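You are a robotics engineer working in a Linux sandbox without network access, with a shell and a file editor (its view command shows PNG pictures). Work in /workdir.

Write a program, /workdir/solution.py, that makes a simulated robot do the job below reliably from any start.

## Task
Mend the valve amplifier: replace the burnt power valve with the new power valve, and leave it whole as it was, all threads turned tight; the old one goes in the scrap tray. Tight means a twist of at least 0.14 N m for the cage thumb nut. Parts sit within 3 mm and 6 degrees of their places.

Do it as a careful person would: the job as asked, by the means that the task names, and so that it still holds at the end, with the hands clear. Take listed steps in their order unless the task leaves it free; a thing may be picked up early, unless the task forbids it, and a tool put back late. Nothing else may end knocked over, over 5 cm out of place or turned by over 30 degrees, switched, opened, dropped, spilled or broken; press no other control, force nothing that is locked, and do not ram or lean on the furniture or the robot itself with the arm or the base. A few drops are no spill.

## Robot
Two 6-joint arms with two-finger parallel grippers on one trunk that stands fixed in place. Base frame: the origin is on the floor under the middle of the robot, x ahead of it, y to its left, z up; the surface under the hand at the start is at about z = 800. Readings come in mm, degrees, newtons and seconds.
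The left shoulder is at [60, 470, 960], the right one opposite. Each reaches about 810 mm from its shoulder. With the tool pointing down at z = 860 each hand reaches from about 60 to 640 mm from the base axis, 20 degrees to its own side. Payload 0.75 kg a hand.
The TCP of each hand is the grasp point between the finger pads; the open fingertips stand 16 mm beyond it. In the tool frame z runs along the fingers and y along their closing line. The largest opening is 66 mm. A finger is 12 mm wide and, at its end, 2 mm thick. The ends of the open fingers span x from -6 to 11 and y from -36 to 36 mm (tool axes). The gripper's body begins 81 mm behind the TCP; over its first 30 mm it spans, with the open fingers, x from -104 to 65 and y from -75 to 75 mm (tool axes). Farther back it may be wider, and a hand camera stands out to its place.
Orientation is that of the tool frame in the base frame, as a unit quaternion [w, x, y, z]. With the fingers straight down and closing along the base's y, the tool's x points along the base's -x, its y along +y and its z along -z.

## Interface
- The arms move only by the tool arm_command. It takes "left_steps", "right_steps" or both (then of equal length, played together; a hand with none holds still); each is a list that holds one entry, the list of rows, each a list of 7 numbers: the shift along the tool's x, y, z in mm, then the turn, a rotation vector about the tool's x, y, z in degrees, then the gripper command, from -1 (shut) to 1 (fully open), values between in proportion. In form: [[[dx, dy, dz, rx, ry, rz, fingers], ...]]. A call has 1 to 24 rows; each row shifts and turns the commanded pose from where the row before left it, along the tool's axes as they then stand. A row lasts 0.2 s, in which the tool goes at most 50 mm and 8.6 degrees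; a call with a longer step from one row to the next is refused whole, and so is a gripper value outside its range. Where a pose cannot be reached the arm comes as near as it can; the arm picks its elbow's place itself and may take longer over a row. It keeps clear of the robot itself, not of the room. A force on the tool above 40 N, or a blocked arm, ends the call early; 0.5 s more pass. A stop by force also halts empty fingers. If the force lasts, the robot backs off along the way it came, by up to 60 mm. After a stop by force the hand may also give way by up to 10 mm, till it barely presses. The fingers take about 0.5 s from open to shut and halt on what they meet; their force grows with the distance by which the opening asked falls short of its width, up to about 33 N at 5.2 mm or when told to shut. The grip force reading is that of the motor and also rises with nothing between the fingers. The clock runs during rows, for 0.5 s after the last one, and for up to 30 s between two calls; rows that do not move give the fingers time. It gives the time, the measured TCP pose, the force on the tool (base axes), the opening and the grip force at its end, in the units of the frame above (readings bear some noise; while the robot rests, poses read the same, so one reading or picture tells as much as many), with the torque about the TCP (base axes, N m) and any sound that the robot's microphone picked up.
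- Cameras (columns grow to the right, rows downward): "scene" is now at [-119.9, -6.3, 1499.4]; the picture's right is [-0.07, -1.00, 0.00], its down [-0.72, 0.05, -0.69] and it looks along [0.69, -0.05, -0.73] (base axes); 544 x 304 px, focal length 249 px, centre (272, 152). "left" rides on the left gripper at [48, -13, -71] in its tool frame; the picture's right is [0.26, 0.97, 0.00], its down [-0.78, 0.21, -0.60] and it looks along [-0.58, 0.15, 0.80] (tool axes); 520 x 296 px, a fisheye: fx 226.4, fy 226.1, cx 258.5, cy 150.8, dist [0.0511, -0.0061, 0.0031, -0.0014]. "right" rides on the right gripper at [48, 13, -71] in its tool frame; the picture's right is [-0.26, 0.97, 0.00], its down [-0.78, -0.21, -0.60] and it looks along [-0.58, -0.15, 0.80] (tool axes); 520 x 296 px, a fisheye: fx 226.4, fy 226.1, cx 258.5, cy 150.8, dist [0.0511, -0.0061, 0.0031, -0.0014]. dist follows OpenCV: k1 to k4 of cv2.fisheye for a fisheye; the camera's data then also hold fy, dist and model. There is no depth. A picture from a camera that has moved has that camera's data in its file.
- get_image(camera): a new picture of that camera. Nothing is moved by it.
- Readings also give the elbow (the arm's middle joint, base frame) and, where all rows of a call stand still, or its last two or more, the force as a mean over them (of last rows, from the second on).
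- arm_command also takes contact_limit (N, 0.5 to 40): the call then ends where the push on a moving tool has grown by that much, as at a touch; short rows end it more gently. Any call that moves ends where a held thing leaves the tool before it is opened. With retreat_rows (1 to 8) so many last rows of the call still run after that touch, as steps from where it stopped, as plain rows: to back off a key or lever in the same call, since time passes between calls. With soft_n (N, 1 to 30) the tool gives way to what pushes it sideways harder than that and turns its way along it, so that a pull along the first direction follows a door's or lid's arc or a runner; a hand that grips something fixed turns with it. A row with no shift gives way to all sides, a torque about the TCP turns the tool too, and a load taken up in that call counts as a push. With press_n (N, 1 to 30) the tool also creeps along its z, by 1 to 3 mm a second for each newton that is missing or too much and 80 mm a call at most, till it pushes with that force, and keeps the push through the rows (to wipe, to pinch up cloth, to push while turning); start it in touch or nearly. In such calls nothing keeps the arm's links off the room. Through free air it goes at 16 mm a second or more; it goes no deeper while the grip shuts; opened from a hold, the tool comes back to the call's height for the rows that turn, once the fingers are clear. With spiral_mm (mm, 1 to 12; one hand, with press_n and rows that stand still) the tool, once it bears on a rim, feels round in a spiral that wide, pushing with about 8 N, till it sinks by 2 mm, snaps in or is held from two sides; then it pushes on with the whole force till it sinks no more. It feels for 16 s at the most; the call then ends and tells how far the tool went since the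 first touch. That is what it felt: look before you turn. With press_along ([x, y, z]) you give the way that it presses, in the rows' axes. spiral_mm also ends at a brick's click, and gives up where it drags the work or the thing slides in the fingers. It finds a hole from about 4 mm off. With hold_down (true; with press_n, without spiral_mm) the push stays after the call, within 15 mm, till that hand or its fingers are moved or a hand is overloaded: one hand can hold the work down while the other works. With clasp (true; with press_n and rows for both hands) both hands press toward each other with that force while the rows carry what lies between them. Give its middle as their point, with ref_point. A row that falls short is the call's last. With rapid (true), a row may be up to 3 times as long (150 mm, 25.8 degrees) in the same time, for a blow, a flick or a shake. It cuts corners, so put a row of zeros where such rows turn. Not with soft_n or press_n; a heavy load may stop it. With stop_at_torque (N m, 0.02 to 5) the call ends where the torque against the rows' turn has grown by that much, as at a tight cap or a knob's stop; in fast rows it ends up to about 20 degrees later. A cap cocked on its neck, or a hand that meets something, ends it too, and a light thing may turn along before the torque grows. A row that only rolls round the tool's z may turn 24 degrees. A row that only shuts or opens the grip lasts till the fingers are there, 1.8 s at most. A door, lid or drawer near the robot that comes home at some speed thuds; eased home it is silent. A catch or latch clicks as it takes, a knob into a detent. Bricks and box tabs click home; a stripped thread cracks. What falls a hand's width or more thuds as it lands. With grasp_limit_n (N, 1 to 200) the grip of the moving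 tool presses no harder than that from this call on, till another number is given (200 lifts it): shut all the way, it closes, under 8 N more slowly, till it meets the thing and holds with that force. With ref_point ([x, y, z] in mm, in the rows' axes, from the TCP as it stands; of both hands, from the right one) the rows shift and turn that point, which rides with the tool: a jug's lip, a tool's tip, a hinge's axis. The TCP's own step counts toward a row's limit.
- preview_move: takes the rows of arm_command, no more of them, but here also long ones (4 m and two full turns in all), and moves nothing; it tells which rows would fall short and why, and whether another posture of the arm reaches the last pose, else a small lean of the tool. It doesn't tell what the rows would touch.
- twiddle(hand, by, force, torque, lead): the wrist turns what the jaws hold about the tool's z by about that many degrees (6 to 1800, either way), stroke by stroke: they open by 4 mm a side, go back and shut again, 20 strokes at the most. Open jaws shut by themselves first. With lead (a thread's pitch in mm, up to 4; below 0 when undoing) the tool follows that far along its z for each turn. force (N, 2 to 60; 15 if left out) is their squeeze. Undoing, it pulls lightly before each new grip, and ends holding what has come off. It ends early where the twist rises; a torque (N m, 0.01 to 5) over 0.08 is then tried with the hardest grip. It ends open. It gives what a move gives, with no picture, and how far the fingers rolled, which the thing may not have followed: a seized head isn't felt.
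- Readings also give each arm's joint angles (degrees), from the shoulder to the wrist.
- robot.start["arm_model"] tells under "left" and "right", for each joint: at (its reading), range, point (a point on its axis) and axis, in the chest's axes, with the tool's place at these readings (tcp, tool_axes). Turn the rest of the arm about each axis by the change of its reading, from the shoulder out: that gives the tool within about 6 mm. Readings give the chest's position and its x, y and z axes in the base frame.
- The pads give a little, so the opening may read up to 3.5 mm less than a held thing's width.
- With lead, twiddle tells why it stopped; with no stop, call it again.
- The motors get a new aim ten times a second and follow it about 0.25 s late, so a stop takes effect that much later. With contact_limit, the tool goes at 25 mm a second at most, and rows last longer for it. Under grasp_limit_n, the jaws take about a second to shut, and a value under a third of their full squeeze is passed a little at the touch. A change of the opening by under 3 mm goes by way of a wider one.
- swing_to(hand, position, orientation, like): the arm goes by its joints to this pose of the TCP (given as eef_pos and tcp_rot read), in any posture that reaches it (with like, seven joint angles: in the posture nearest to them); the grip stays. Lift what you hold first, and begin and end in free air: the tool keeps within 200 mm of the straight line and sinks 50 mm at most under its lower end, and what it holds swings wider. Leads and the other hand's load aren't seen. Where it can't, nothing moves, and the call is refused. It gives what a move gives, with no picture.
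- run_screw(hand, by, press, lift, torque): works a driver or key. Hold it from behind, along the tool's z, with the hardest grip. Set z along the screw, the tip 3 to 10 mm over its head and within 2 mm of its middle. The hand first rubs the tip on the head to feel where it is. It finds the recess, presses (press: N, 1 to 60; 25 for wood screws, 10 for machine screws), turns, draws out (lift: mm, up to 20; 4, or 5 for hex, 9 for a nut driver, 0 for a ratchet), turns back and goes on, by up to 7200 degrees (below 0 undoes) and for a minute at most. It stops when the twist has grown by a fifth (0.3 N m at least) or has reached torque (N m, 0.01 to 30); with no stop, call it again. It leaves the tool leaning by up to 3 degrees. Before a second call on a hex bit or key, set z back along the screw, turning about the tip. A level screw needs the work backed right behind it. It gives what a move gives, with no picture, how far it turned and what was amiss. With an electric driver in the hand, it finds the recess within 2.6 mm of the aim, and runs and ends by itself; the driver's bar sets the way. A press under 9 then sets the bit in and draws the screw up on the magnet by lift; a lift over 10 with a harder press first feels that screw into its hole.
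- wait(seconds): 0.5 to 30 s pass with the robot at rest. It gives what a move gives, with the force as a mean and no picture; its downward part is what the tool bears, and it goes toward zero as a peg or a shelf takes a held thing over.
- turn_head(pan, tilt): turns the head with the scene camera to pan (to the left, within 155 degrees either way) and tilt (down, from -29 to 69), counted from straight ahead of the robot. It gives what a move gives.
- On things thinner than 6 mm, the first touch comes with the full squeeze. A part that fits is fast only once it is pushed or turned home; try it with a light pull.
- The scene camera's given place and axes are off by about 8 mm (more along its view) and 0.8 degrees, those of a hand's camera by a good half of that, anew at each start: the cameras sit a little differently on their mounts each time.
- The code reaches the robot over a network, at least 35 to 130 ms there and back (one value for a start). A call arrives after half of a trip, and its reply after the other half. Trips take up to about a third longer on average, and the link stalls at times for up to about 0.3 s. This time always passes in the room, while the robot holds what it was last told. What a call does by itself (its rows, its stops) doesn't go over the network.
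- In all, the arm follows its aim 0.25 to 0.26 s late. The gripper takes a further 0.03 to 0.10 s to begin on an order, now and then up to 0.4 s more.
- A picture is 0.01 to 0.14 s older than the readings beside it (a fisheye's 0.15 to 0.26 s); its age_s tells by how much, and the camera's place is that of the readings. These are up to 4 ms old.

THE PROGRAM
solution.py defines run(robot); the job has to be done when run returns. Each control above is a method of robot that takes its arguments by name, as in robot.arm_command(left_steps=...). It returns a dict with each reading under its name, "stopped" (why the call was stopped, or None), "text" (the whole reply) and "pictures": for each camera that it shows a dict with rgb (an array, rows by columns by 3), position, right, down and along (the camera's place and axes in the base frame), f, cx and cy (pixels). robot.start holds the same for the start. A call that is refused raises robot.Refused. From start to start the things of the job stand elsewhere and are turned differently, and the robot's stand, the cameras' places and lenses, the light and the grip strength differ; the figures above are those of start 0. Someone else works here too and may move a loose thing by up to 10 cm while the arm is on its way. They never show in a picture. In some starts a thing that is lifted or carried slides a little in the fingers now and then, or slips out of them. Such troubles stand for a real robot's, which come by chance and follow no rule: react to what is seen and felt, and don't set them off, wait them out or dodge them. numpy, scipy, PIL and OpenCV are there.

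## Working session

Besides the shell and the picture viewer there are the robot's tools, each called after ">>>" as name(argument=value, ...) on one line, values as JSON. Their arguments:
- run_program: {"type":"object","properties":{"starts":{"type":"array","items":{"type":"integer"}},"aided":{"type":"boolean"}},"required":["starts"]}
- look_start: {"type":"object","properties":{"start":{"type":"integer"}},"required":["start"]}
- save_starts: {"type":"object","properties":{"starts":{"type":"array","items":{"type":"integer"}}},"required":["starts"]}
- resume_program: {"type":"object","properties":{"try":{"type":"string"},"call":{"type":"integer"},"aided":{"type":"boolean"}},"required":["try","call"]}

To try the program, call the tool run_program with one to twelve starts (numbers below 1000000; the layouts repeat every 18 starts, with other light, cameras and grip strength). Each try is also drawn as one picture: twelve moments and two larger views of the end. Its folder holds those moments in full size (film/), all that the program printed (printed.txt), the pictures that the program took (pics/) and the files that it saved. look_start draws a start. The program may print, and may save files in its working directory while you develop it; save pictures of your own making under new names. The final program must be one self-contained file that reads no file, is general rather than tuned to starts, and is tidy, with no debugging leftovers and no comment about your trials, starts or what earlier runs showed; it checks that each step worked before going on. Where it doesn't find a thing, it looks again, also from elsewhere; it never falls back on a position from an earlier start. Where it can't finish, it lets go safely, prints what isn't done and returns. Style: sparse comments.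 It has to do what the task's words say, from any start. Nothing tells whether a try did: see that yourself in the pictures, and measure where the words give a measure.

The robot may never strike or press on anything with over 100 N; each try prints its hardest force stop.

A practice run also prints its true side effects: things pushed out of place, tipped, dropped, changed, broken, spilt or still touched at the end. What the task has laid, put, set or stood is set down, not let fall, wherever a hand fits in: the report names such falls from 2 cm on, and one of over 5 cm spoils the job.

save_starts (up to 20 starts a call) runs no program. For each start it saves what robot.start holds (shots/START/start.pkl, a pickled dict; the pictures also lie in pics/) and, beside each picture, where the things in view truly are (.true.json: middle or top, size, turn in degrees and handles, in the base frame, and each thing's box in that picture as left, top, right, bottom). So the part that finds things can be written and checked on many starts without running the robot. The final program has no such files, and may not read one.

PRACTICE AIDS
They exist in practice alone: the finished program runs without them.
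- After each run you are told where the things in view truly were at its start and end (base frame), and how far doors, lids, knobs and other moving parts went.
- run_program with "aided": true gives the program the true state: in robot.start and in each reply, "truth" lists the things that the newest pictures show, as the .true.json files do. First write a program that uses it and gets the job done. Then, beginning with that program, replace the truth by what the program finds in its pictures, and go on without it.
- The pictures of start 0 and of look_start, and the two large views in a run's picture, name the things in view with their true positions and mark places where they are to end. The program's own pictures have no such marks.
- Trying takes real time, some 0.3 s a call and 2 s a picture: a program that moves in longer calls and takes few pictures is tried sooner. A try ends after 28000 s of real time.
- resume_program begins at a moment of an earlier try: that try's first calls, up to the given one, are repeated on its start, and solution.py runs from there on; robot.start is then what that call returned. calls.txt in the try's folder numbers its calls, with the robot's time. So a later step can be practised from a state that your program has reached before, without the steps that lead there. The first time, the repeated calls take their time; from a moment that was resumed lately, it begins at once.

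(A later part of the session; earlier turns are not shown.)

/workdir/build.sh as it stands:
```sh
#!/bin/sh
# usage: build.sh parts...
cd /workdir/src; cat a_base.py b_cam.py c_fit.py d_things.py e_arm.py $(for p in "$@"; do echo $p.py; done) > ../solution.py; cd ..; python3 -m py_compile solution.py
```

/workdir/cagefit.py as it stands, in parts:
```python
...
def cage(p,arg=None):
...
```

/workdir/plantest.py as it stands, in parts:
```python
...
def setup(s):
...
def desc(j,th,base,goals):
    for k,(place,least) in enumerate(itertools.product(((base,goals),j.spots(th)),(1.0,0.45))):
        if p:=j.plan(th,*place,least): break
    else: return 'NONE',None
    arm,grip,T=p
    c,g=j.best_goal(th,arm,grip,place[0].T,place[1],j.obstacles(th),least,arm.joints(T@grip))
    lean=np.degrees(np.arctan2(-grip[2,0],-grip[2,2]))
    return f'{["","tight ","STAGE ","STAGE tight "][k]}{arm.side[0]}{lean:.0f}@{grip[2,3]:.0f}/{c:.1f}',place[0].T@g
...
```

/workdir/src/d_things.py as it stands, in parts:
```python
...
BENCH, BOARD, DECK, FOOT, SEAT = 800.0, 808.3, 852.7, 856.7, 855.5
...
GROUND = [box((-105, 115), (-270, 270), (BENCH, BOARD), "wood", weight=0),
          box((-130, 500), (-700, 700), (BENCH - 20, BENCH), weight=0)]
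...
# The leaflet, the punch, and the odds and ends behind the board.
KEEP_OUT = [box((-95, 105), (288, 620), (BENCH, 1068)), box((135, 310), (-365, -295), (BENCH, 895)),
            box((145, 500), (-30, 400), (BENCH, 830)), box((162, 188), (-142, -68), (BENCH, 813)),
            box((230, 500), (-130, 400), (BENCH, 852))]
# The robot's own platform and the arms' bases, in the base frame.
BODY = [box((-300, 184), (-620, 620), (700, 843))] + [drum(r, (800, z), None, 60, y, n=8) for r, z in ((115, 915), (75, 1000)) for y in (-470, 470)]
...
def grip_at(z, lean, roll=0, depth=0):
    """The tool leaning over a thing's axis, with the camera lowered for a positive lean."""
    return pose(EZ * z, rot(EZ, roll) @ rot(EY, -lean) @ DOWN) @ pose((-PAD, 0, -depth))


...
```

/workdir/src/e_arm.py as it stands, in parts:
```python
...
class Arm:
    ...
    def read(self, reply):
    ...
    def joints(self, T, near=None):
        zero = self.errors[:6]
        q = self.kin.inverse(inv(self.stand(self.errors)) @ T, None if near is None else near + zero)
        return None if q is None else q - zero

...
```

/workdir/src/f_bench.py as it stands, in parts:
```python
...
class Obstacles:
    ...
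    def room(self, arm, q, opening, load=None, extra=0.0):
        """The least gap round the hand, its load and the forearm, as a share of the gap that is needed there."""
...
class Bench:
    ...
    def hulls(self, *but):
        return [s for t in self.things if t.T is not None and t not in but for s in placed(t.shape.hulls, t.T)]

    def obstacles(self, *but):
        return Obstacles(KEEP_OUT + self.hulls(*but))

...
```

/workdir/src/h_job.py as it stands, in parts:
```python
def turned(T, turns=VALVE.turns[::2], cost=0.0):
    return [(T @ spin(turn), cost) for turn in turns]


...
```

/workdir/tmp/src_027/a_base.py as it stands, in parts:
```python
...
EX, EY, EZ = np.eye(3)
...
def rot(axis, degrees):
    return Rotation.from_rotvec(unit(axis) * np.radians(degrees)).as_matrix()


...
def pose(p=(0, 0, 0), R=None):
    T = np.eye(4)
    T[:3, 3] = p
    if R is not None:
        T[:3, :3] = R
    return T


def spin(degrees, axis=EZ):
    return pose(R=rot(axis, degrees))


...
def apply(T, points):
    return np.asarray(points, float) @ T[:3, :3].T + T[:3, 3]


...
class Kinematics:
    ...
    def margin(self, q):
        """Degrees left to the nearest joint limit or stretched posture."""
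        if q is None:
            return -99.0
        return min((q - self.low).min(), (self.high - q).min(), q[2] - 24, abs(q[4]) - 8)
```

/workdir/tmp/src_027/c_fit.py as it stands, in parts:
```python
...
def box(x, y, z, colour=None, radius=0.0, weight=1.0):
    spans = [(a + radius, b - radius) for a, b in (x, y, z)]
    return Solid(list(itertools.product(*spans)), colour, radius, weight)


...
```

View /workdir/tmp/a.png

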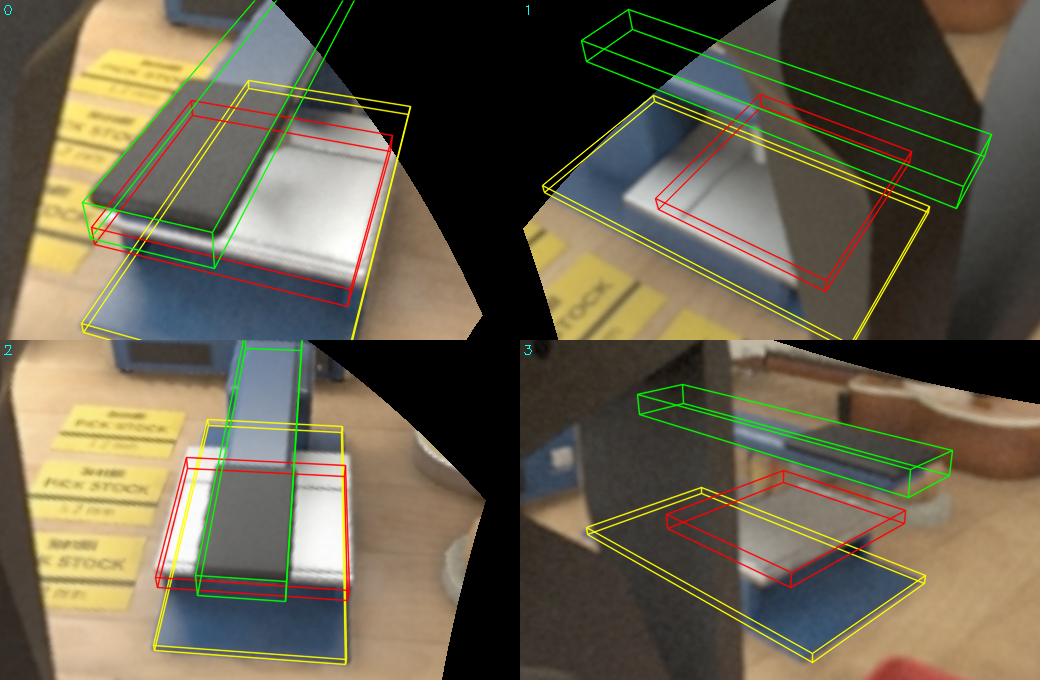

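```bash
cd /workdir && python3 - <<'E'
s=open('src/d_things.py').read()
old=s[s.index('KEEP_OUT = '):s.index("# The robot's own platform")]
new='''KEEP_OUT = [box((-95, 105), (288, 620), (BENCH, 1068)), box((135, 325), (-378, -282), (BENCH, 806)),
            box((150, 262), (-377, -283), (BENCH, 841)), box((110, 320), (-350, -310), (BENCH, 892)),
            box((145, 500), (-30, 400), (BENCH, 830)), box((162, 188), (-142, -68), (BENCH, 813)),
            box((230, 500), (-130, 400), (BENCH, 852))]
'''
open('src/d_things.py','w').write(s.replace(old,new))
E
cat > t_12.py <<'E'
from plantest import *
j,c=setup(12); arm=j.arms[1]; T0=j.new.T; obs=j.obstacles(j.new)
parts=[Obstacles([s]) for s in KEEP_OUT+j.hulls(j.new)[:2]]
def one(skew):
  best=[]
  for z in (20,42,50,60):
    for depth in (6,11):
      for lean in range(-150,151,5):
        for turn in np.arange(0,360,5):
            g=pose(EZ*z,rot(EX,skew))@grip_at(0,lean,depth=depth)
            T=T0@spin(turn)@g
            if T[2,2]>-0.2: continue
            q=arm.joints(T)
            m=arm.kin.margin(q)
            if m<0.5: continue
            op=min(66,26/np.cos(np.radians(skew))+14*abs(np.tan(np.radians(skew)))+7)
            best.append((obs.room(arm,q,op),m,z,depth,lean,turn,op,np.degrees(np.arctan2(T[1,2],T[0,2])),np.degrees(np.arccos(-T[2,2])),np.degrees(np.arcsin(T[2,1])),q))
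  best.sort(key=lambda b:-b[0])
  return '\n'.join(f'{skew} {np.round(b[:-1],1)} '+str(np.round([p.room(arm,b[-1],b[6]) for p in parts],1)[[1,2,3,8]]) for b in best[:2])
print('\n'.join(Pool(2).map(one,range(-70,71,10))))
E
python3 t_12.py
```

```text
-70 [ -2.6   0.6  50.   11.  140.  250.   66.    7.6  62.5 -17.8] [-0.5 -2.6 -1.9 -1.9]
-70 [ -2.8   0.9  50.   11.  150.  250.   66.   11.9  53.2 -17.8] [ 0.8 -2.8 -2.5 -2.2]
-60 [  -2.4    0.6   60.    11.  -135.   170.    66.    16.3   53.4    5.9] [ 2.1 -2.3 -2.4 -1.6]
-60 [  -2.7    0.7   60.    11.  -130.   155.    66.    11.7   62.3   13.1] [ 1.5 -2.7 -1.7 -1.4]
-50 [  -2.6    2.2   42.    11.  -115.   150.    64.1   10.6   51.1   19.6] [ 2.3 -1.2 -2.6 -2.6]
-50 [  -2.6    1.9   60.    11.  -125.   155.    64.1   16.7   55.7   16.6] [ 1.8 -0.4 -2.6 -1.7]
-40 [  -2.6    1.9   60.    11.  -120.   150.    52.7   18.7   53.4   23.2] [ 0.8  0.7 -2.6 -2.5]
-40 [  -2.7    0.9   50.    11.  -115.   150.    52.7   15.4   49.1   23.2] [ 1.8  1.1 -2.7 -2.4]
-30 [  -2.9    1.7   60.    11.  -130.   165.    45.1   38.    48.2   13.5] [-0.  -1.9 -2.9 -1.1]
-30 [  -3.     1.1   50.    11.  -115.   150.    45.1   20.1   46.7   26.2] [ 2.5  0.3 -3.  -2. ]
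-20 [  -2.9    3.2   60.     6.  -145.   155.    39.8   47.9   65.5   23.8] [-0.4 -2.9 -2.8 -1.9]
-20 [  -3.     5.4   60.    11.  -125.   145.    39.8   31.    55.4   33. ] [-0.3 -2.7 -3.  -2.6]
-10 [  -2.6    2.8   20.    11.  -100.   135.    35.9    3.5   47.3   44.4] [ 2.2  0.4 -2.6 -2.6]
-10 [  -2.8    0.8   20.     6.  -115.   155.    35.9   32.8   37.1   24.8] [ 2.9 -1.9 -2.8 -2.7]
0 [ -2.1   2.2  42.   11.  110.  315.   33.   17.4  47.9 -45. ] [ 2.5 -0.6 -2.  -2.1]
0 [  -2.2    4.2   20.    11.  -100.   130.    33.     3.2   50.5   50. ] [ 2.1 -0.7 -2.2 -2. ]
10 [ -2.4   0.9  42.   11.  110.  320.   35.9  17.6  46.6 -39.5] [ 2.6 -0.2 -2.3 -2.4]
10 [ -2.6   2.7  50.   11.  115.  320.   35.9  23.4  49.1 -39.5] [ 2.5 -1.2 -2.2 -2.6]
20 [ -2.5   1.4  50.   11.  115.  325.   39.8  22.1  48.2 -33. ] [ 2.5 -1.4 -2.3 -2.5]
20 [ -2.6   2.3  60.   11.  120.  325.   39.8  26.8  51.7 -33. ] [ 1.5 -2.6 -2.1 -2.6]
30 [ -2.1   0.7  60.   11.  120.  330.   45.1  24.   50.8 -26.2] [ 1.7 -1.3 -1.2 -2.1]
30 [ -2.3   2.3  60.   11.  125.  335.   45.1  29.7  51.  -22. ] [ 1.1 -2.3 -2.1 -1. ]
40 [ -2.2   2.4  60.   11.  125.  335.   52.7  23.2  53.5 -19.6] [ 1.7 -1.9 -2.2 -1.3]
40 [ -2.3   2.   42.   11.  115.  330.   52.7  15.4  49.1 -23.2] [ 2.2 -0.4 -1.5 -2.3]
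50 [ -1.6   0.8  60.   11.  125.  335.   64.1  16.7  55.7 -16.6] [ 2.1  0.6 -1.6 -1.5]
50 [ -2.2   3.3  60.   11.  130.  335.   64.1  18.7  60.4 -16.6] [ 0.5  0.  -2.2 -1.4]
60 [ -1.8   0.9  60.   11.  135.  345.   66.   15.   58.   -8.3] [ 0.9 -0.7 -1.8 -0.1]
60 [ -1.8   1.5  60.   11.  135.  340.   66.   13.9  62.5 -10.7] [ 0.8 -1.1 -1.7 -1.8]
70 [ -2.    0.9  50.   11.  150.    5.   66.   11.5  55.    0.8] [ 2.1 -2.  -2.   1.5]
70 [ -2.2   1.2  50.   11.  145.  355.   66.    9.4  59.4  -2.6] [ 1.9 -2.2 -1.7 -0.2]
```

```bash
cd /workdir && cat > t_12.py <<'E'
from plantest import *
j,c=setup(12); arm=j.arms[1]; T0=j.new.T
obs=Obstacles(KEEP_OUT); ground=Obstacles(GROUND)
def one(a):
  skew,depth=a
  best=[]
  for z in (42,50,58,66):
      for lean in range(-150,151,4):
        for turn in np.arange(0,360,4):
            g=pose(EZ*z,rot(EX,skew))@grip_at(0,lean,depth=depth)
            T=T0@spin(turn)@g
            if T[2,2]>-0.2 or T[0,2]<0.3: continue
            q=arm.joints(T)
            m=arm.kin.margin(q)
            if m<0.5: continue
            op=min(66,26/np.cos(np.radians(skew))+14*abs(np.tan(np.radians(skew)))+5)
            r=obs.room(arm,q,op)
            g=ground.room(arm,q,op)
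            best.append((min(r,0.45)*3+g,r,g,m,z,depth,lean,turn,op,np.degrees(np.arctan2(T[1,2],T[0,2])),np.degrees(np.arccos(-T[2,2])),np.degrees(np.arcsin(T[2,1]))))
  best.sort(key=lambda b:-b[0])
  return '\n'.join(f'{skew} {np.round(b[1:],1)} ' for b in best[:1])
print('\n'.join(Pool(2).map(one,list(itertools.product(range(-30,61,15),(11,14))))))
E
python3 t_12.py
cat > t_12b.py <<'E'
from plantest import *
def one(a):
    j,c=setup(12); j.cage.T=pose((5,180,BOARD),rot(EZ,90))
    j.old=j.valves[0]; j.old.T=None
    dx,yaw=a
    C=apply(j.new.T,EZ*39.5); j.new.T=pose(C+(dx,0,0),rot(EZ,yaw))@pose(-C)@j.new.T
    return a,desc(j,j.new,j.amp,turned(j.old.home))[0]
for r in Pool(2).map(one,list(itertools.product((-20,-40,-60,-80),(-30,0,30)))): print(r)
E
python3 t_12b.py
```

```text
-30 [ -0.2  -6.7   0.7  66.   11.  118.  292.   43.1  19.5  56.3 -52.6] 
-30 [ -0.5  -4.2   0.6  50.   14.  110.  300.   43.1  12.4  51.5 -47.8] 
-15 [ -0.9  -3.7   0.8  66.   11.  118.  304.   35.7  24.7  53.  -52.8] 
-15 [ -0.1  -2.6   1.2  58.   14.  110.  300.   35.7  13.6  56.5 -56.3] 
0 [ -0.1  -2.8   0.6  50.   11.  106.  296.   31.    8.2  64.8 -64. ] 
0 [  0.2  -1.2   0.5  42.   14.  102.  300.   31.    4.2  60.5 -60. ] 
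15 [ -1.4  -3.    0.8  50.   11.  110.  316.   35.7  15.   51.7 -42.5] 
15 [ -0.2  -2.6   0.7  50.   14.  106.  308.   35.7   8.8  57.3 -50. ] 
30 [ -1.1  -2.2   0.6  58.   11.  118.  328.   43.1  21.7  50.8 -27.9] 
30 [ -1.3   0.2   0.6  66.   14.  122.  332.   43.1  26.3  50.8 -24.5] 
45 [ -1.   -1.9   1.4  66.   11.  126.  332.   55.8  19.6  58.2 -20.1] 
45 [ -0.5  -1.5   1.   66.   14.  122.  328.   55.8  16.5  58.2 -22.8] 
60 [ -2.4   2.5   1.7  42.   11.  134.  356.   66.   18.3  47.   -2.9] 
60 [ -1.8   0.9   0.9  66.   14.  142.  356.   66.   19.   55.   -2.9] 
((-20, -30), 'NONE')
((-20, 0), 'NONE')
((-20, 30), 'NONE')
((-40, -30), 'NONE')
((-40, 0), 'NONE')
((-40, 30), 'NONE')
((-60, -30), 'STAGE tight r120@57/1.4')
((-60, 0), 'NONE')
((-60, 30), 'tight l-50@65/0.6')
((-80, -30), 'STAGE r-110@35/1.2')
((-80, 0), 'STAGE tight r-100@37/1.1')
((-80, 30), 'NONE')
```

```bash
cd /workdir && time python3 plantest.py && ./build.sh f_bench g_hands h_job x_log
```

```text
Still running in the background as job /tmp/bash_jobs.1000/6b2138fafe4f (pid 7421).
```

```bash
cat /tmp/bash_jobs.1000/6b2138fafe4f/stdout /tmp/bash_jobs.1000/6b2138fafe4f/stderr; nproc; uptime
```

```text
0 [355.  80.] cage r-30@82/1.1 [   0. -440.] old r80@54/0.8 new r50@56/0.5 back r-30@82/0.9 96s
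1 [405. 180.] cage l-0@84/1.7 [  5. 180.] old r50@56/1.0 new l70@55/0.7 back l-0@84/0.7 70s
2 [355.  30.] cage r-15@83/0.9 [   0. -440.] old r60@56/1.0 new r70@55/0.9 back r-15@83/1.1 91s
3 [405. 130.] cage l-0@84/1.7 [  5. 180.] old r50@56/1.0 new l70@55/0.7 back l-0@84/0.8 77s
4 [355.  80.] cage r-30@82/1.0 [   0. -440.] old r50@56/1.1 new l80@54/0.8 back r-30@82/0.9 67s
5 [405. -20.] cage r-15@83/0.9 [   0. -440.] old r60@56/0.9 new l70@55/0.8 back r-15@83/0.8 85s
6 [355.  80.] cage r-30@82/1.0 [   0. -440.] old r60@56/1.0 new r40@57/0.5 back r-30@82/0.9 85s
7 [355.  80.] cage r-30@82/1.0 [   0. -440.] old r60@56/1.0 new r40@57/0.5 back r-30@82/0.9 70s
8 [355.  80.] cage r-30@82/1.0 [   0. -440.] old r60@56/1.0 new r90@45/1.1 back r-30@82/0.9 96s
9 [355. 180.] cage l-0@84/1.6 [  5. 180.] old r50@56/1.1 new l70@49/0.7 back l-0@84/0.6 85s
10 [405.  30.] cage r-30@82/1.0 [   0. -440.] old r60@56/1.0 new r50@56/0.5 back r-30@82/0.8 52s
11 [355.  80.] cage r-30@82/1.0 [   0. -440.] old r60@56/1.0 new l70@55/1.0 back r-30@82/0.9 91s
12 [455. 180.] cage l-0@84/1.6 [  5. 180.] old r60@48/0.9 new NONE back l-0@84/0.7 97s
13 [355.  80.] cage r-30@82/1.0 [   0. -440.] old r60@56/1.0 new r40@57/0.5 back r-30@82/0.9 84s
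14 [355.  30.] cage r-15@83/0.9 [   0. -440.] old r60@56/1.0 new r80@55/0.8 back r-15@83/1.0 96s
15 [405.  30.] cage r-30@82/1.0 [   0. -440.] old r60@56/1.0 new l70@55/1.0 back r-30@82/0.8 81s
16 [355.  30.] cage r-15@83/0.9 [   0. -440.] old r60@56/1.0 new r50@56/0.5 back r-15@83/1.1 67s
17 [355. -20.] cage r-15@83/0.9 [   0. -440.] old r50@56/1.1 new r90@45/1.3 back r-15@83/0.7 61s

real	12m18.775s
user	24m24.187s
sys	0m0.667s
2
 04:58:49 up  9:11,  0 users,  load average: 3.12, 3.63, 2.60
```

>>> run_program(starts=[203,243,262,301,320,339,358,377,390])

```text
start 203: the program ran to its end; ended at 1451 s after 606 calls; force stops 0; side effects: none; picture: runs/032_start203/film.png
truly, at the start (base frame, mm): valve cage middle [405.0, -20.0, 900.0], turned -90.0 degrees; power valve middle [405.0, 7.0, 895.0], turned -90.0 degrees; power valve middle [316.0, 12.0, 824.0], turned -171.0 degrees; cage thumb nut middle [405.0, 68.0, 864.0], turned -90.0 degrees; cage thumb nut middle [405.0, -108.0, 864.0], turned -90.0 degrees; burnt power valve middle [405.0, -47.0, 895.0], turned -90.0 degrees; scrap tray top [370.0, -220.0, 813.0], turned -90.0 degrees; scrap tray middle [370.0, -220.0, 821.0], turned -90.0 degrees; valve amplifier middle [425.0, -20.0, 854.0], turned -90.0 degrees; pick punch lever middle [603.0, -350.0, 880.0], turned to -0.0 degrees (shut 0.0, open 10.0); amplifier service board middle [410.0, -20.0, 812.0], turned -90.0 degrees; plastic card middle [590.0, -240.0, 801.0], turned -89.0 degrees; guitar bridge middle [580.0, -125.0, 806.0], turned -90.0 degrees; plastic card middle [655.0, -240.0, 801.0], turned -91.0 degrees; brass slide middle [650.0, -125.0, 825.0], turned -90.0 degrees; pick punch middle [635.0,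 -350.0, 837.0], turned -90.0 degrees
truly, at the end (base frame, mm): valve cage middle [403.0, -20.0, 900.0], turned -90.0 degrees; power valve middle [403.0, 7.0, 895.0], turned -90.0 degrees; power valve middle [403.0, -47.0, 895.0], turned 90.0 degrees; cage thumb nut middle [403.0, 68.0, 864.0], turned -13.0 degrees; cage thumb nut middle [403.0, -108.0, 864.0], turned -147.0 degrees; burnt power valve middle [373.0, -219.0, 828.0], turned 180.0 degrees; scrap tray top [370.0, -220.0, 813.0], turned -90.0 degrees; amplifier leaflet middle [408.0, 503.0, 933.0], turned -86.0 degrees; scrap tray middle [370.0, -220.0, 821.0], turned -90.0 degrees
truly, parts that move: pick punch lever turns from 0 (shut) to 10 (open) degrees: -0 at the start, -0 to -0 on the way, -0 at the end; cell tester test button slides from 0 (shut) to 3 (open) mm: -0 at the start, -0 to -0 on the way, -0 at the end; top spares drawers spares drawer slides from 0 (shut) to 328 (open) mm: 0 at the start, 0 to 0 on the way, 0 at the end

start 243: the program ran to its end; ended at 1465 s after 618 calls; force stops 0; side effects: none; picture: runs/032_start243/film.png
truly, at the start (base frame, mm): valve cage middle [355.0, 180.0, 900.0], turned -90.0 degrees; power valve middle [355.0, 207.0, 895.0], turned -90.0 degrees; power valve middle [521.0, 14.0, 815.0], turned 27.0 degrees; cage thumb nut middle [355.0, 268.0, 864.0], turned -90.0 degrees; cage thumb nut middle [355.0, 92.0, 864.0], turned -90.0 degrees; burnt power valve middle [355.0, 153.0, 895.0], turned -90.0 degrees; scrap tray top [320.0, -20.0, 813.0], turned -90.0 degrees; scrap tray middle [320.0, -20.0, 821.0], turned -90.0 degrees; valve amplifier middle [375.0, 180.0, 854.0], turned -90.0 degrees; amplifier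 service board middle [360.0, 180.0, 812.0], turned -90.0 degrees; pick punch lever middle [553.0, -150.0, 880.0], turned to -0.0 degrees (shut 0.0, open 10.0); plastic card middle [540.0, -40.0, 801.0], turned -89.0 degrees; guitar bridge middle [530.0, 75.0, 806.0], turned -90.0 degrees; cell tester middle [550.0, 330.0, 814.0], turned -90.0 degrees; pickup bobbin middle [525.0, 190.0, 807.0], turned -87.0 degrees; jack plug middle [518.0, 450.0, 807.0], turned -90.0 degrees
truly, at the end (base frame, mm): valve cage middle [351.0, 180.0, 900.0], turned -93.0 degrees; power valve middle [352.0, 207.0, 895.0], turned -93.0 degrees; power valve middle [349.0, 153.0, 895.0], turned -23.0 degrees; cage thumb nut middle [354.0, 268.0, 864.0], turned -21.0 degrees; cage thumb nut middle [347.0, 92.0, 864.0], turned -89.0 degrees; burnt power valve middle [317.0, -22.0, 828.0], turned -1.0 degrees; scrap tray top [322.0, -21.0, 813.0], turned -90.0 degrees; valve amplifier middle [371.0, 180.0, 854.0], turned -93.0 degrees; amplifier service board middle [361.0, 180.0, 812.0], turned -90.0 degrees; amplifier leaflet middle [370.0, 708.0, 933.0], turned -91.0 degrees
truly, parts that move: pick punch lever turns from 0 (shut) to 10 (open) degrees: -0 at the start, -0 to -0 on the way, -0 at the end; cell tester test button slides from 0 (shut) to 3 (open) mm: -0 at the start, -0 to -0 on the way, -0 at the end

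start 262: the program ran to its end; ended at 1468 s after 614 calls; force stops 0; side effects: none; picture: runs/032_start262/film.png
truly, at the start (base frame, mm): valve cage middle [405.0, 30.0, 900.0], turned -90.0 degrees; power valve middle [405.0, 57.0, 895.0], turned -90.0 degrees; power valve middle [543.0, -180.0, 839.0], turned 102.0 degrees; cage thumb nut middle [405.0, 118.0, 864.0], turned -90.0 degrees; cage thumb nut middle [405.0, -58.0, 864.0], turned -90.0 degrees; burnt power valve middle [405.0, 3.0, 895.0], turned -90.0 degrees; scrap tray top [370.0, -170.0, 813.0], turned -90.0 degrees; scrap tray middle [370.0, -170.0, 821.0], turned -90.0 degrees; valve amplifier middle [425.0, 30.0, 854.0], turned -90.0 degrees; amplifier service board middle [410.0, 30.0, 812.0], turned -90.0 degrees; pick punch lever middle [603.0, -300.0, 880.0], turned to -0.0 degrees (shut 0.0, open 10.0); guitar bridge middle [580.0, -75.0, 806.0], turned -90.0 degrees; plastic card middle [590.0, -190.0, 801.0], turned -89.0 degrees; pickup bobbin middle [575.0, 40.0, 807.0], turned -87.0 degrees; brass slide middle [650.0, -75.0, 825.0], turned -90.0 degrees; plastic card middle [655.0, -190.0, 801.0], turned -91.0 degrees
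truly, at the end (base frame, mm): valve cage middle [402.0, 30.0, 900.0], turned -91.0 degrees; power valve middle [402.0, 56.0, 895.0], turned -90.0 degrees; power valve middle [402.0, 2.0, 895.0], turned 124.0 degrees; cage thumb nut middle [402.0, 117.0, 864.0], turned 66.0 degrees; cage thumb nut middle [401.0, -59.0, 864.0], turned -23.0 degrees; burnt power valve middle [378.0, -167.0, 827.0], turned 179.0 degrees; scrap tray top [370.0, -170.0, 813.0], turned -90.0 degrees; amplifier leaflet middle [402.0, 565.0, 933.0], turned -90.0 degrees; scrap tray middle [370.0, -170.0, 821.0], turned -90.0 degrees
truly, parts that move: pick punch lever turns from 0 (shut) to 10 (open) degrees: -0 at the start, -0 to -0 on the way, -0 at the end; cell tester test button slides from 0 (shut) to 3 (open) mm: -0 at the start, -0 to -0 on the way, -0 at the end; top spares drawers spares drawer slides from 0 (shut) to 328 (open) mm: 0 at the start, 0 to 0 on the way, 0 at the end

start 301: the program ran to its end; ended at 1528 s after 679 calls; force stops 0; side effects: none; picture: runs/032_start301/film.png
truly, at the start (base frame, mm): valve cage middle [355.0, 80.0, 900.0], turned -90.0 degrees; power valve middle [355.0, 107.0, 895.0], turned -90.0 degrees; power valve middle [482.0, 9.0, 839.0], turned 127.0 degrees; cage thumb nut middle [355.0, 168.0, 864.0], turned -90.0 degrees; cage thumb nut middle [355.0, -8.0, 864.0], turned -90.0 degrees; burnt power valve middle [355.0, 53.0, 895.0], turned -90.0 degrees; scrap tray top [320.0, -120.0, 813.0], turned -90.0 degrees; scrap tray middle [320.0, -120.0, 821.0], turned -90.0 degrees; valve amplifier middle [375.0, 80.0, 854.0], turned -90.0 degrees; amplifier service board middle [360.0, 80.0, 812.0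], turned -90.0 degrees; cell tester middle [550.0, 230.0, 814.0], turned -90.0 degrees; jack plug middle [518.0, 350.0, 807.0], turned -90.0 degrees; jack plug middle [518.0, 390.0, 807.0], turned -90.0 degrees; guitar bridge middle [530.0, -25.0, 806.0], turned -90.0 degrees; pickup bobbin middle [525.0, 90.0, 807.0], turned -87.0 degrees; pick punch lever middle [553.0, -250.0, 880.0], turned to -0.0 degrees (shut 0.0, open 10.0)
truly, at the end (base frame, mm): valve cage middle [353.0, 81.0, 900.0], turned -91.0 degrees; power valve middle [353.0, 107.0, 895.0], turned -90.0 degrees; power valve middle [353.0, 53.0, 895.0], turned 157.0 degrees; cage thumb nut middle [354.0, 168.0, 864.0], turned -3.0 degrees; cage thumb nut middle [353.0, -8.0, 864.0], turned -98.0 degrees; burnt power valve middle [320.0, -117.0, 827.0], turned -180.0 degrees; scrap tray top [320.0, -120.0, 813.0], turned -90.0 degrees; amplifier leaflet middle [346.0, 594.0, 933.0], turned -89.0 degrees; scrap tray middle [320.0, -120.0, 821.0], turned -90.0 degrees; pick punch lever middle [553.0, -250.0, 880.0], turned to -0.0 degrees (shut 0.0, open 10.0); valve amplifier middle [373.0, 80.0, 854.0], turned -90.0 degrees; jack plug middle [518.0, 390.0, 807.0], turned -90.0 degrees; jack plug middle [518.0, 350.0, 807.0], turned -90.0 degrees
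truly, parts that move: pick punch lever turns from 0 (shut) to 10 (open) degrees: -0 at the start, -0 to -0 on the way, -0 at the end; cell tester test button slides from 0 (shut) to 3 (open) mm: -0 at the start, -0 to -0 on the way, -0 at the end

start 320: the program ran to its end; ended at 1419 s after 590 calls; force stops 0; side effects: none; picture: runs/032_start320/film.png
truly, at the start (base frame, mm): valve cage middle [355.0, 30.0, 900.0], turned -90.0 degrees; power valve middle [355.0, 57.0, 895.0], turned -90.0 degrees; power valve middle [271.0, -18.0, 824.0], turned 16.0 degrees; cage thumb nut middle [355.0, 118.0, 864.0], turned -90.0 degrees; cage thumb nut middle [355.0, -58.0, 864.0], turned -90.0 degrees; burnt power valve middle [355.0, 3.0, 895.0], turned -90.0 degrees; scrap tray top [320.0, -170.0, 813.0], turned -90.0 degrees; valve amplifier middle [375.0, 30.0, 854.0], turned -90.0 degrees; scrap tray middle [320.0, -170.0, 821.0], turned -90.0 degrees; amplifier service board middle [360.0, 30.0, 812.0], turned -90.0 degrees; pickup bobbin middle [525.0, 40.0, 807.0], turned -87.0 degrees; guitar bridge middle [530.0, -75.0, 806.0], turned -90.0 degrees; cell tester middle [550.0, 180.0, 814.0], turned -90.0 degrees; plastic card middle [540.0, -190.0, 801.0], turned -89.0 degrees; pick punch lever middle [553.0, -300.0, 880.0], turned to -0.0 degrees (shut 0.0, open 10.0); pickup bobbin middle [575.0, 40.0, 807.0], turned -88.0 degrees
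truly, at the end (base frame, mm): valve cage middle [353.0, 30.0, 900.0], turned -89.0 degrees; power valve middle [353.0, 57.0, 895.0], turned -90.0 degrees; power valve middle [354.0, 3.0, 895.0], turned 57.0 degrees; cage thumb nut middle [353.0, 118.0, 864.0], turned -101.0 degrees; cage thumb nut middle [354.0, -58.0, 864.0], turned 39.0 degrees; burnt power valve middle [326.0, -170.0, 827.0], turned -179.0 degrees; scrap tray top [320.0, -170.0, 813.0], turned -90.0 degrees; amplifier leaflet middle [360.0, 566.0, 933.0], turned -88.0 degrees; scrap tray middle [320.0, -170.0, 821.0], turned -90.0 degrees; pick punch lever middle [553.0, -300.0, 880.0], turned to -0.0 degrees (shut 0.0, open 10.0); jack plug middle [518.0, 340.0, 807.0], turned -90.0 degrees; jack plug middle [518.0, 435.0, 807.0], turned -90.0 degrees; jack plug middle [518.0, 300.0, 807.0], turned -90.0 degrees
truly, parts that move: pick punch lever turns from 0 (shut) to 10 (open) degrees: -0 at the start, -0 to -0 on the way, -0 at the end; cell tester test button slides from 0 (shut) to 3 (open) mm: -0 at the start, -0 to -0 on the way, -0 at the end

start 339: the program ran to its end; ended at 1613 s after 696 calls; force stops 0; side effects: none; picture: runs/032_start339/film.png
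truly, at the start (base frame, mm): valve cage middle [405.0, 30.0, 900.0], turned -90.0 degrees; power valve middle [405.0, 57.0, 895.0], turned -90.0 degrees; power valve middle [318.0, 157.0, 823.0], turned -91.0 degrees; cage thumb nut middle [405.0, 118.0, 864.0], turned -90.0 degrees; cage thumb nut middle [405.0, -58.0, 864.0], turned -90.0 degrees; burnt power valve middle [405.0, 3.0, 895.0], turned -90.0 degrees; scrap tray top [370.0, -170.0, 813.0], turned -90.0 degrees; valve amplifier middle [425.0, 30.0, 854.0], turned -90.0 degrees; amplifier service board middle [410.0, 30.0, 812.0], turned -90.0 degrees; scrap tray middle [370.0, -170.0, 821.0], turned -90.0 degrees; pickup bobbin middle [575.0, 40.0, 807.0], turned -87.0 degrees; cell tester middle [600.0, 180.0, 814.0], turned -90.0 degrees; jack plug middle [568.0, 300.0, 807.0], turned -90.0 degrees; pickup bobbin middle [625.0, 40.0, 807.0], turned -88.0 degrees; jack plug middle [568.0, 340.0, 807.0], turned -90.0 degrees; guitar bridge middle [580.0, -75.0, 806.0], turned -90.0 degrees
truly, at the end (base frame, mm): valve cage middle [405.0, 30.0, 900.0], turned -91.0 degrees; power valve middle [404.0, 56.0, 895.0], turned -91.0 degrees; power valve middle [404.0, 2.0, 895.0], turned 99.0 degrees; cage thumb nut middle [405.0, 117.0, 864.0], turned 56.0 degrees; cage thumb nut middle [403.0, -59.0, 864.0], turned -129.0 degrees; burnt power valve middle [377.0, -170.0, 827.0], turned 177.0 degrees; scrap tray top [369.0, -170.0, 813.0], turned -90.0 degrees; amplifier leaflet middle [406.0, 540.0, 933.0], turned -88.0 degrees; scrap tray middle [369.0, -170.0, 821.0], turned -90.0 degrees
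truly, parts that move: pick punch lever turns from 0 (shut) to 10 (open) degrees: -0 at the start, -0 to -0 on the way, -0 at the end; cell tester test button slides from 0 (shut) to 3 (open) mm: -0 at the start, -0 to -0 on the way, -0 at the end; top spares drawers spares drawer slides from 0 (shut) to 328 (open) mm: 0 at the start, 0 to 0 on the way, 0 at the end
trouble: the new valve is not where it was

start 358: the program ran to its end; ended at 1422 s after 599 calls; force stops 0; side effects: none; picture: runs/032_start358/film.png
truly, at the start (base frame, mm): valve cage middle [355.0, 30.0, 900.0], turned -90.0 degrees; power valve middle [355.0, 57.0, 895.0], turned -90.0 degrees; power valve middle [505.0, -159.0, 839.0], turned 62.0 degrees; cage thumb nut middle [355.0, 118.0, 864.0], turned -90.0 degrees; cage thumb nut middle [355.0, -58.0, 864.0], turned -90.0 degrees; burnt power valve middle [355.0, 3.0, 895.0], turned -90.0 degrees; scrap tray top [320.0, -170.0, 813.0], turned -90.0 degrees; scrap tray middle [320.0, -170.0, 821.0], turned -90.0 degrees; valve amplifier middle [375.0, 30.0, 854.0], turned -90.0 degrees; amplifier service board middle [360.0, 30.0, 812.0], turned -90.0 degrees; pick punch lever middle [553.0, -300.0, 880.0], turned to -0.0 degrees (shut 0.0, open 10.0); guitar bridge middle [530.0, -75.0, 806.0], turned -90.0 degrees; plastic card middle [540.0, -190.0, 801.0], turned -89.0 degrees; brass slide middle [600.0, -75.0, 825.0], turned -90.0 degrees; pickup bobbin middle [525.0, 40.0, 807.0], turned -87.0 degrees; plastic card middle [605.0, -190.0, 801.0], turned -91.0 degrees
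truly, at the end (base frame, mm): valve cage middle [353.0, 30.0, 900.0], turned -90.0 degrees; power valve middle [353.0, 57.0, 895.0], turned -90.0 degrees; power valve middle [353.0, 3.0, 895.0], turned 85.0 degrees; cage thumb nut middle [353.0, 118.0, 864.0], turned -80.0 degrees; cage thumb nut middle [353.0, -58.0, 864.0], turned -108.0 degrees; burnt power valve middle [322.0, -168.0, 827.0], turned -180.0 degrees; scrap tray top [320.0, -170.0, 813.0], turned -90.0 degrees; amplifier leaflet middle [364.0, 549.0, 933.0], turned -90.0 degrees; scrap tray middle [320.0, -170.0, 821.0], turned -90.0 degrees; pick punch lever middle [553.0, -300.0, 880.0], turned to -0.0 degrees (shut 0.0, open 10.0); jack plug middle [518.0, 340.0, 807.0], turned -90.0 degrees
truly, parts that move: pick punch lever turns from 0 (shut) to 10 (open) degrees: -0 at the start, -0 to -0 on the way, -0 at the end; cell tester test button slides from 0 (shut) to 3 (open) mm: -0 at the start, -0 to -0 on the way, -0 at the end; top spares drawers spares drawer slides from 0 (shut) to 328 (open) mm: 0 at the start, 0 to 0 on the way, 0 at the end

start 377: the program ran to its end; ended at 1670 s after 720 calls; force stops 1, the hardest at 49 N; side effects: none; picture: runs/032_start377/film.png
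truly, at the start (base frame, mm): valve cage middle [355.0, -20.0, 900.0], turned -90.0 degrees; power valve middle [355.0, 7.0, 895.0], turned -90.0 degrees; power valve middle [460.0, -193.0, 824.0], turned -19.0 degrees; cage thumb nut middle [355.0, 68.0, 864.0], turned -90.0 degrees; cage thumb nut middle [355.0, -108.0, 864.0], turned -90.0 degrees; burnt power valve middle [355.0, -47.0, 895.0], turned -90.0 degrees; scrap tray top [321.0, -205.0, 813.0], turned 97.0 degrees; pick punch lever middle [553.0, -350.0, 880.0], turned to -0.0 degrees (shut 0.0, open 10.0); valve amplifier middle [375.0, -20.0, 854.0], turned -90.0 degrees; scrap tray middle [321.0, -205.0, 821.0], turned 97.0 degrees; amplifier service board middle [360.0, -20.0, 812.0], turned -90.0 degrees; plastic card middle [540.0, -240.0, 801.0], turned -89.0 degrees; pick punch middle [585.0, -350.0, 837.0], turned -90.0 degrees; guitar bridge middle [530.0, -125.0, 806.0], turned -90.0 degrees; plastic card middle [605.0, -240.0, 801.0], turned -91.0 degrees; brass slide middle [600.0, -125.0, 825.0], turned -90.0 degrees
truly, at the end (base frame, mm): valve cage middle [357.0, -19.0, 900.0], turned -90.0 degrees; power valve middle [356.0, 8.0, 895.0], turned -90.0 degrees; power valve middle [355.0, -46.0, 895.0], turned 169.0 degrees; cage thumb nut middle [356.0, 69.0, 864.0], turned 86.0 degrees; cage thumb nut middle [355.0, -107.0, 864.0], turned -24.0 degrees; burnt power valve middle [328.0, -202.0, 827.0], turned -176.0 degrees; scrap tray top [322.0, -205.0, 813.0], turned 97.0 degrees; amplifier leaflet middle [355.0, 493.0, 933.0], turned -90.0 degrees; scrap tray middle [322.0, -205.0, 821.0], turned 97.0 degrees; pick punch lever middle [553.0, -350.0, 880.0], turned to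 -0.0 degrees (shut 0.0, open 10.0); jack plug middle [518.0, 385.0, 807.0], turned -90.0 degrees; jack plug middle [518.0, 425.0, 807.0], turned -90.0 degrees; jack plug middle [518.0, 290.0, 807.0], turned -90.0 degrees
truly, parts that move: pick punch lever turns from 0 (shut) to 10 (open) degrees: -0 at the start, -0 to -0 on the way, -0 at the end; cell tester test button slides from 0 (shut) to 3 (open) mm: -0 at the start, -0 to -0 on the way, -0 at the end
trouble: the right hand was stopped: stopped in row 3 (right hand): the force on the tool passed its limit at 49 N (the readings are from after the stop); the commanded pose is now the measured one
trouble: the new valve is not where it was
trouble: the new valve is not where it was

start 390: the program ran to its end; ended at 1035 s after 407 calls; force stops 0; side effects: none; picture: runs/032_start390/film.png
truly, at the start (base frame, mm): valve cage middle [455.0, 180.0, 900.0], turned -90.0 degrees; power valve middle [455.0, 207.0, 895.0], turned -90.0 degrees; power valve middle [674.0, -59.0, 815.0], turned -9.0 degrees; cage thumb nut middle [455.0, 268.0, 864.0], turned -90.0 degrees; cage thumb nut middle [455.0, 92.0, 864.0], turned -90.0 degrees; burnt power valve middle [455.0, 153.0, 895.0], turned -90.0 degrees; scrap tray top [427.0, -31.0, 813.0], turned 47.0 degrees; scrap tray middle [427.0, -31.0, 821.0], turned 47.0 degrees; valve amplifier middle [475.0, 180.0, 854.0], turned -90.0 degrees; amplifier service board middle [460.0, 180.0, 812.0], turned -90.0 degrees; pick punch lever middle [653.0, -150.0, 880.0], turned to -0.0 degrees (shut 0.0, open 10.0); plastic card middle [640.0, -40.0, 801.0], turned -89.0 degrees; guitar bridge middle [630.0, 75.0, 806.0], turned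 -90.0 degrees
truly, at the end (base frame, mm): valve cage middle [460.0, 360.0, 856.0], turned 0.0 degrees; power valve middle [454.0, 206.0, 895.0], turned -90.0 degrees; power valve middle [674.0, -59.0, 815.0], turned -9.0 degrees; cage thumb nut middle [491.0, 269.0, 860.0], turned 21.0 degrees; cage thumb nut middle [489.0, 92.0, 860.0], turned -27.0 degrees; burnt power valve middle [432.0, -33.0, 828.0], turned -21.0 degrees; scrap tray top [427.0, -31.0, 813.0], turned 47.0 degrees; valve amplifier middle [474.0, 180.0, 854.0], turned -90.0 degrees
truly, parts that move: pick punch lever turns from 0 (shut) to 10 (open) degrees: -0 at the start, -0 to -0 on the way, -0 at the end; cell tester test button slides from 0 (shut) to 3 (open) mm: -0 at the start, -0 to -0 on the way, -0 at the end; top spares drawers spares drawer slides from 0 (shut) to 328 (open) mm: 0 at the start, 0 to 0 on the way, 0 at the end
trouble: the new valve is out of reach
trouble: the new valve is out of reach
trouble: the new valve is out of reach
trouble: the new valve is out of reach
trouble: the new valve is out of reach
trouble: the new valve is out of reach
trouble: the new valve is out of reach
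trouble: the new valve is out of reach
trouble: the new valve is out of reach
trouble: the new valve is out of reach
Giving up, as the new valve is out of reach. Not done: fit the new valve; put the cage back; screw a thumb nut on tight; screw a thumb nut on tight; draw the hands clear.
```

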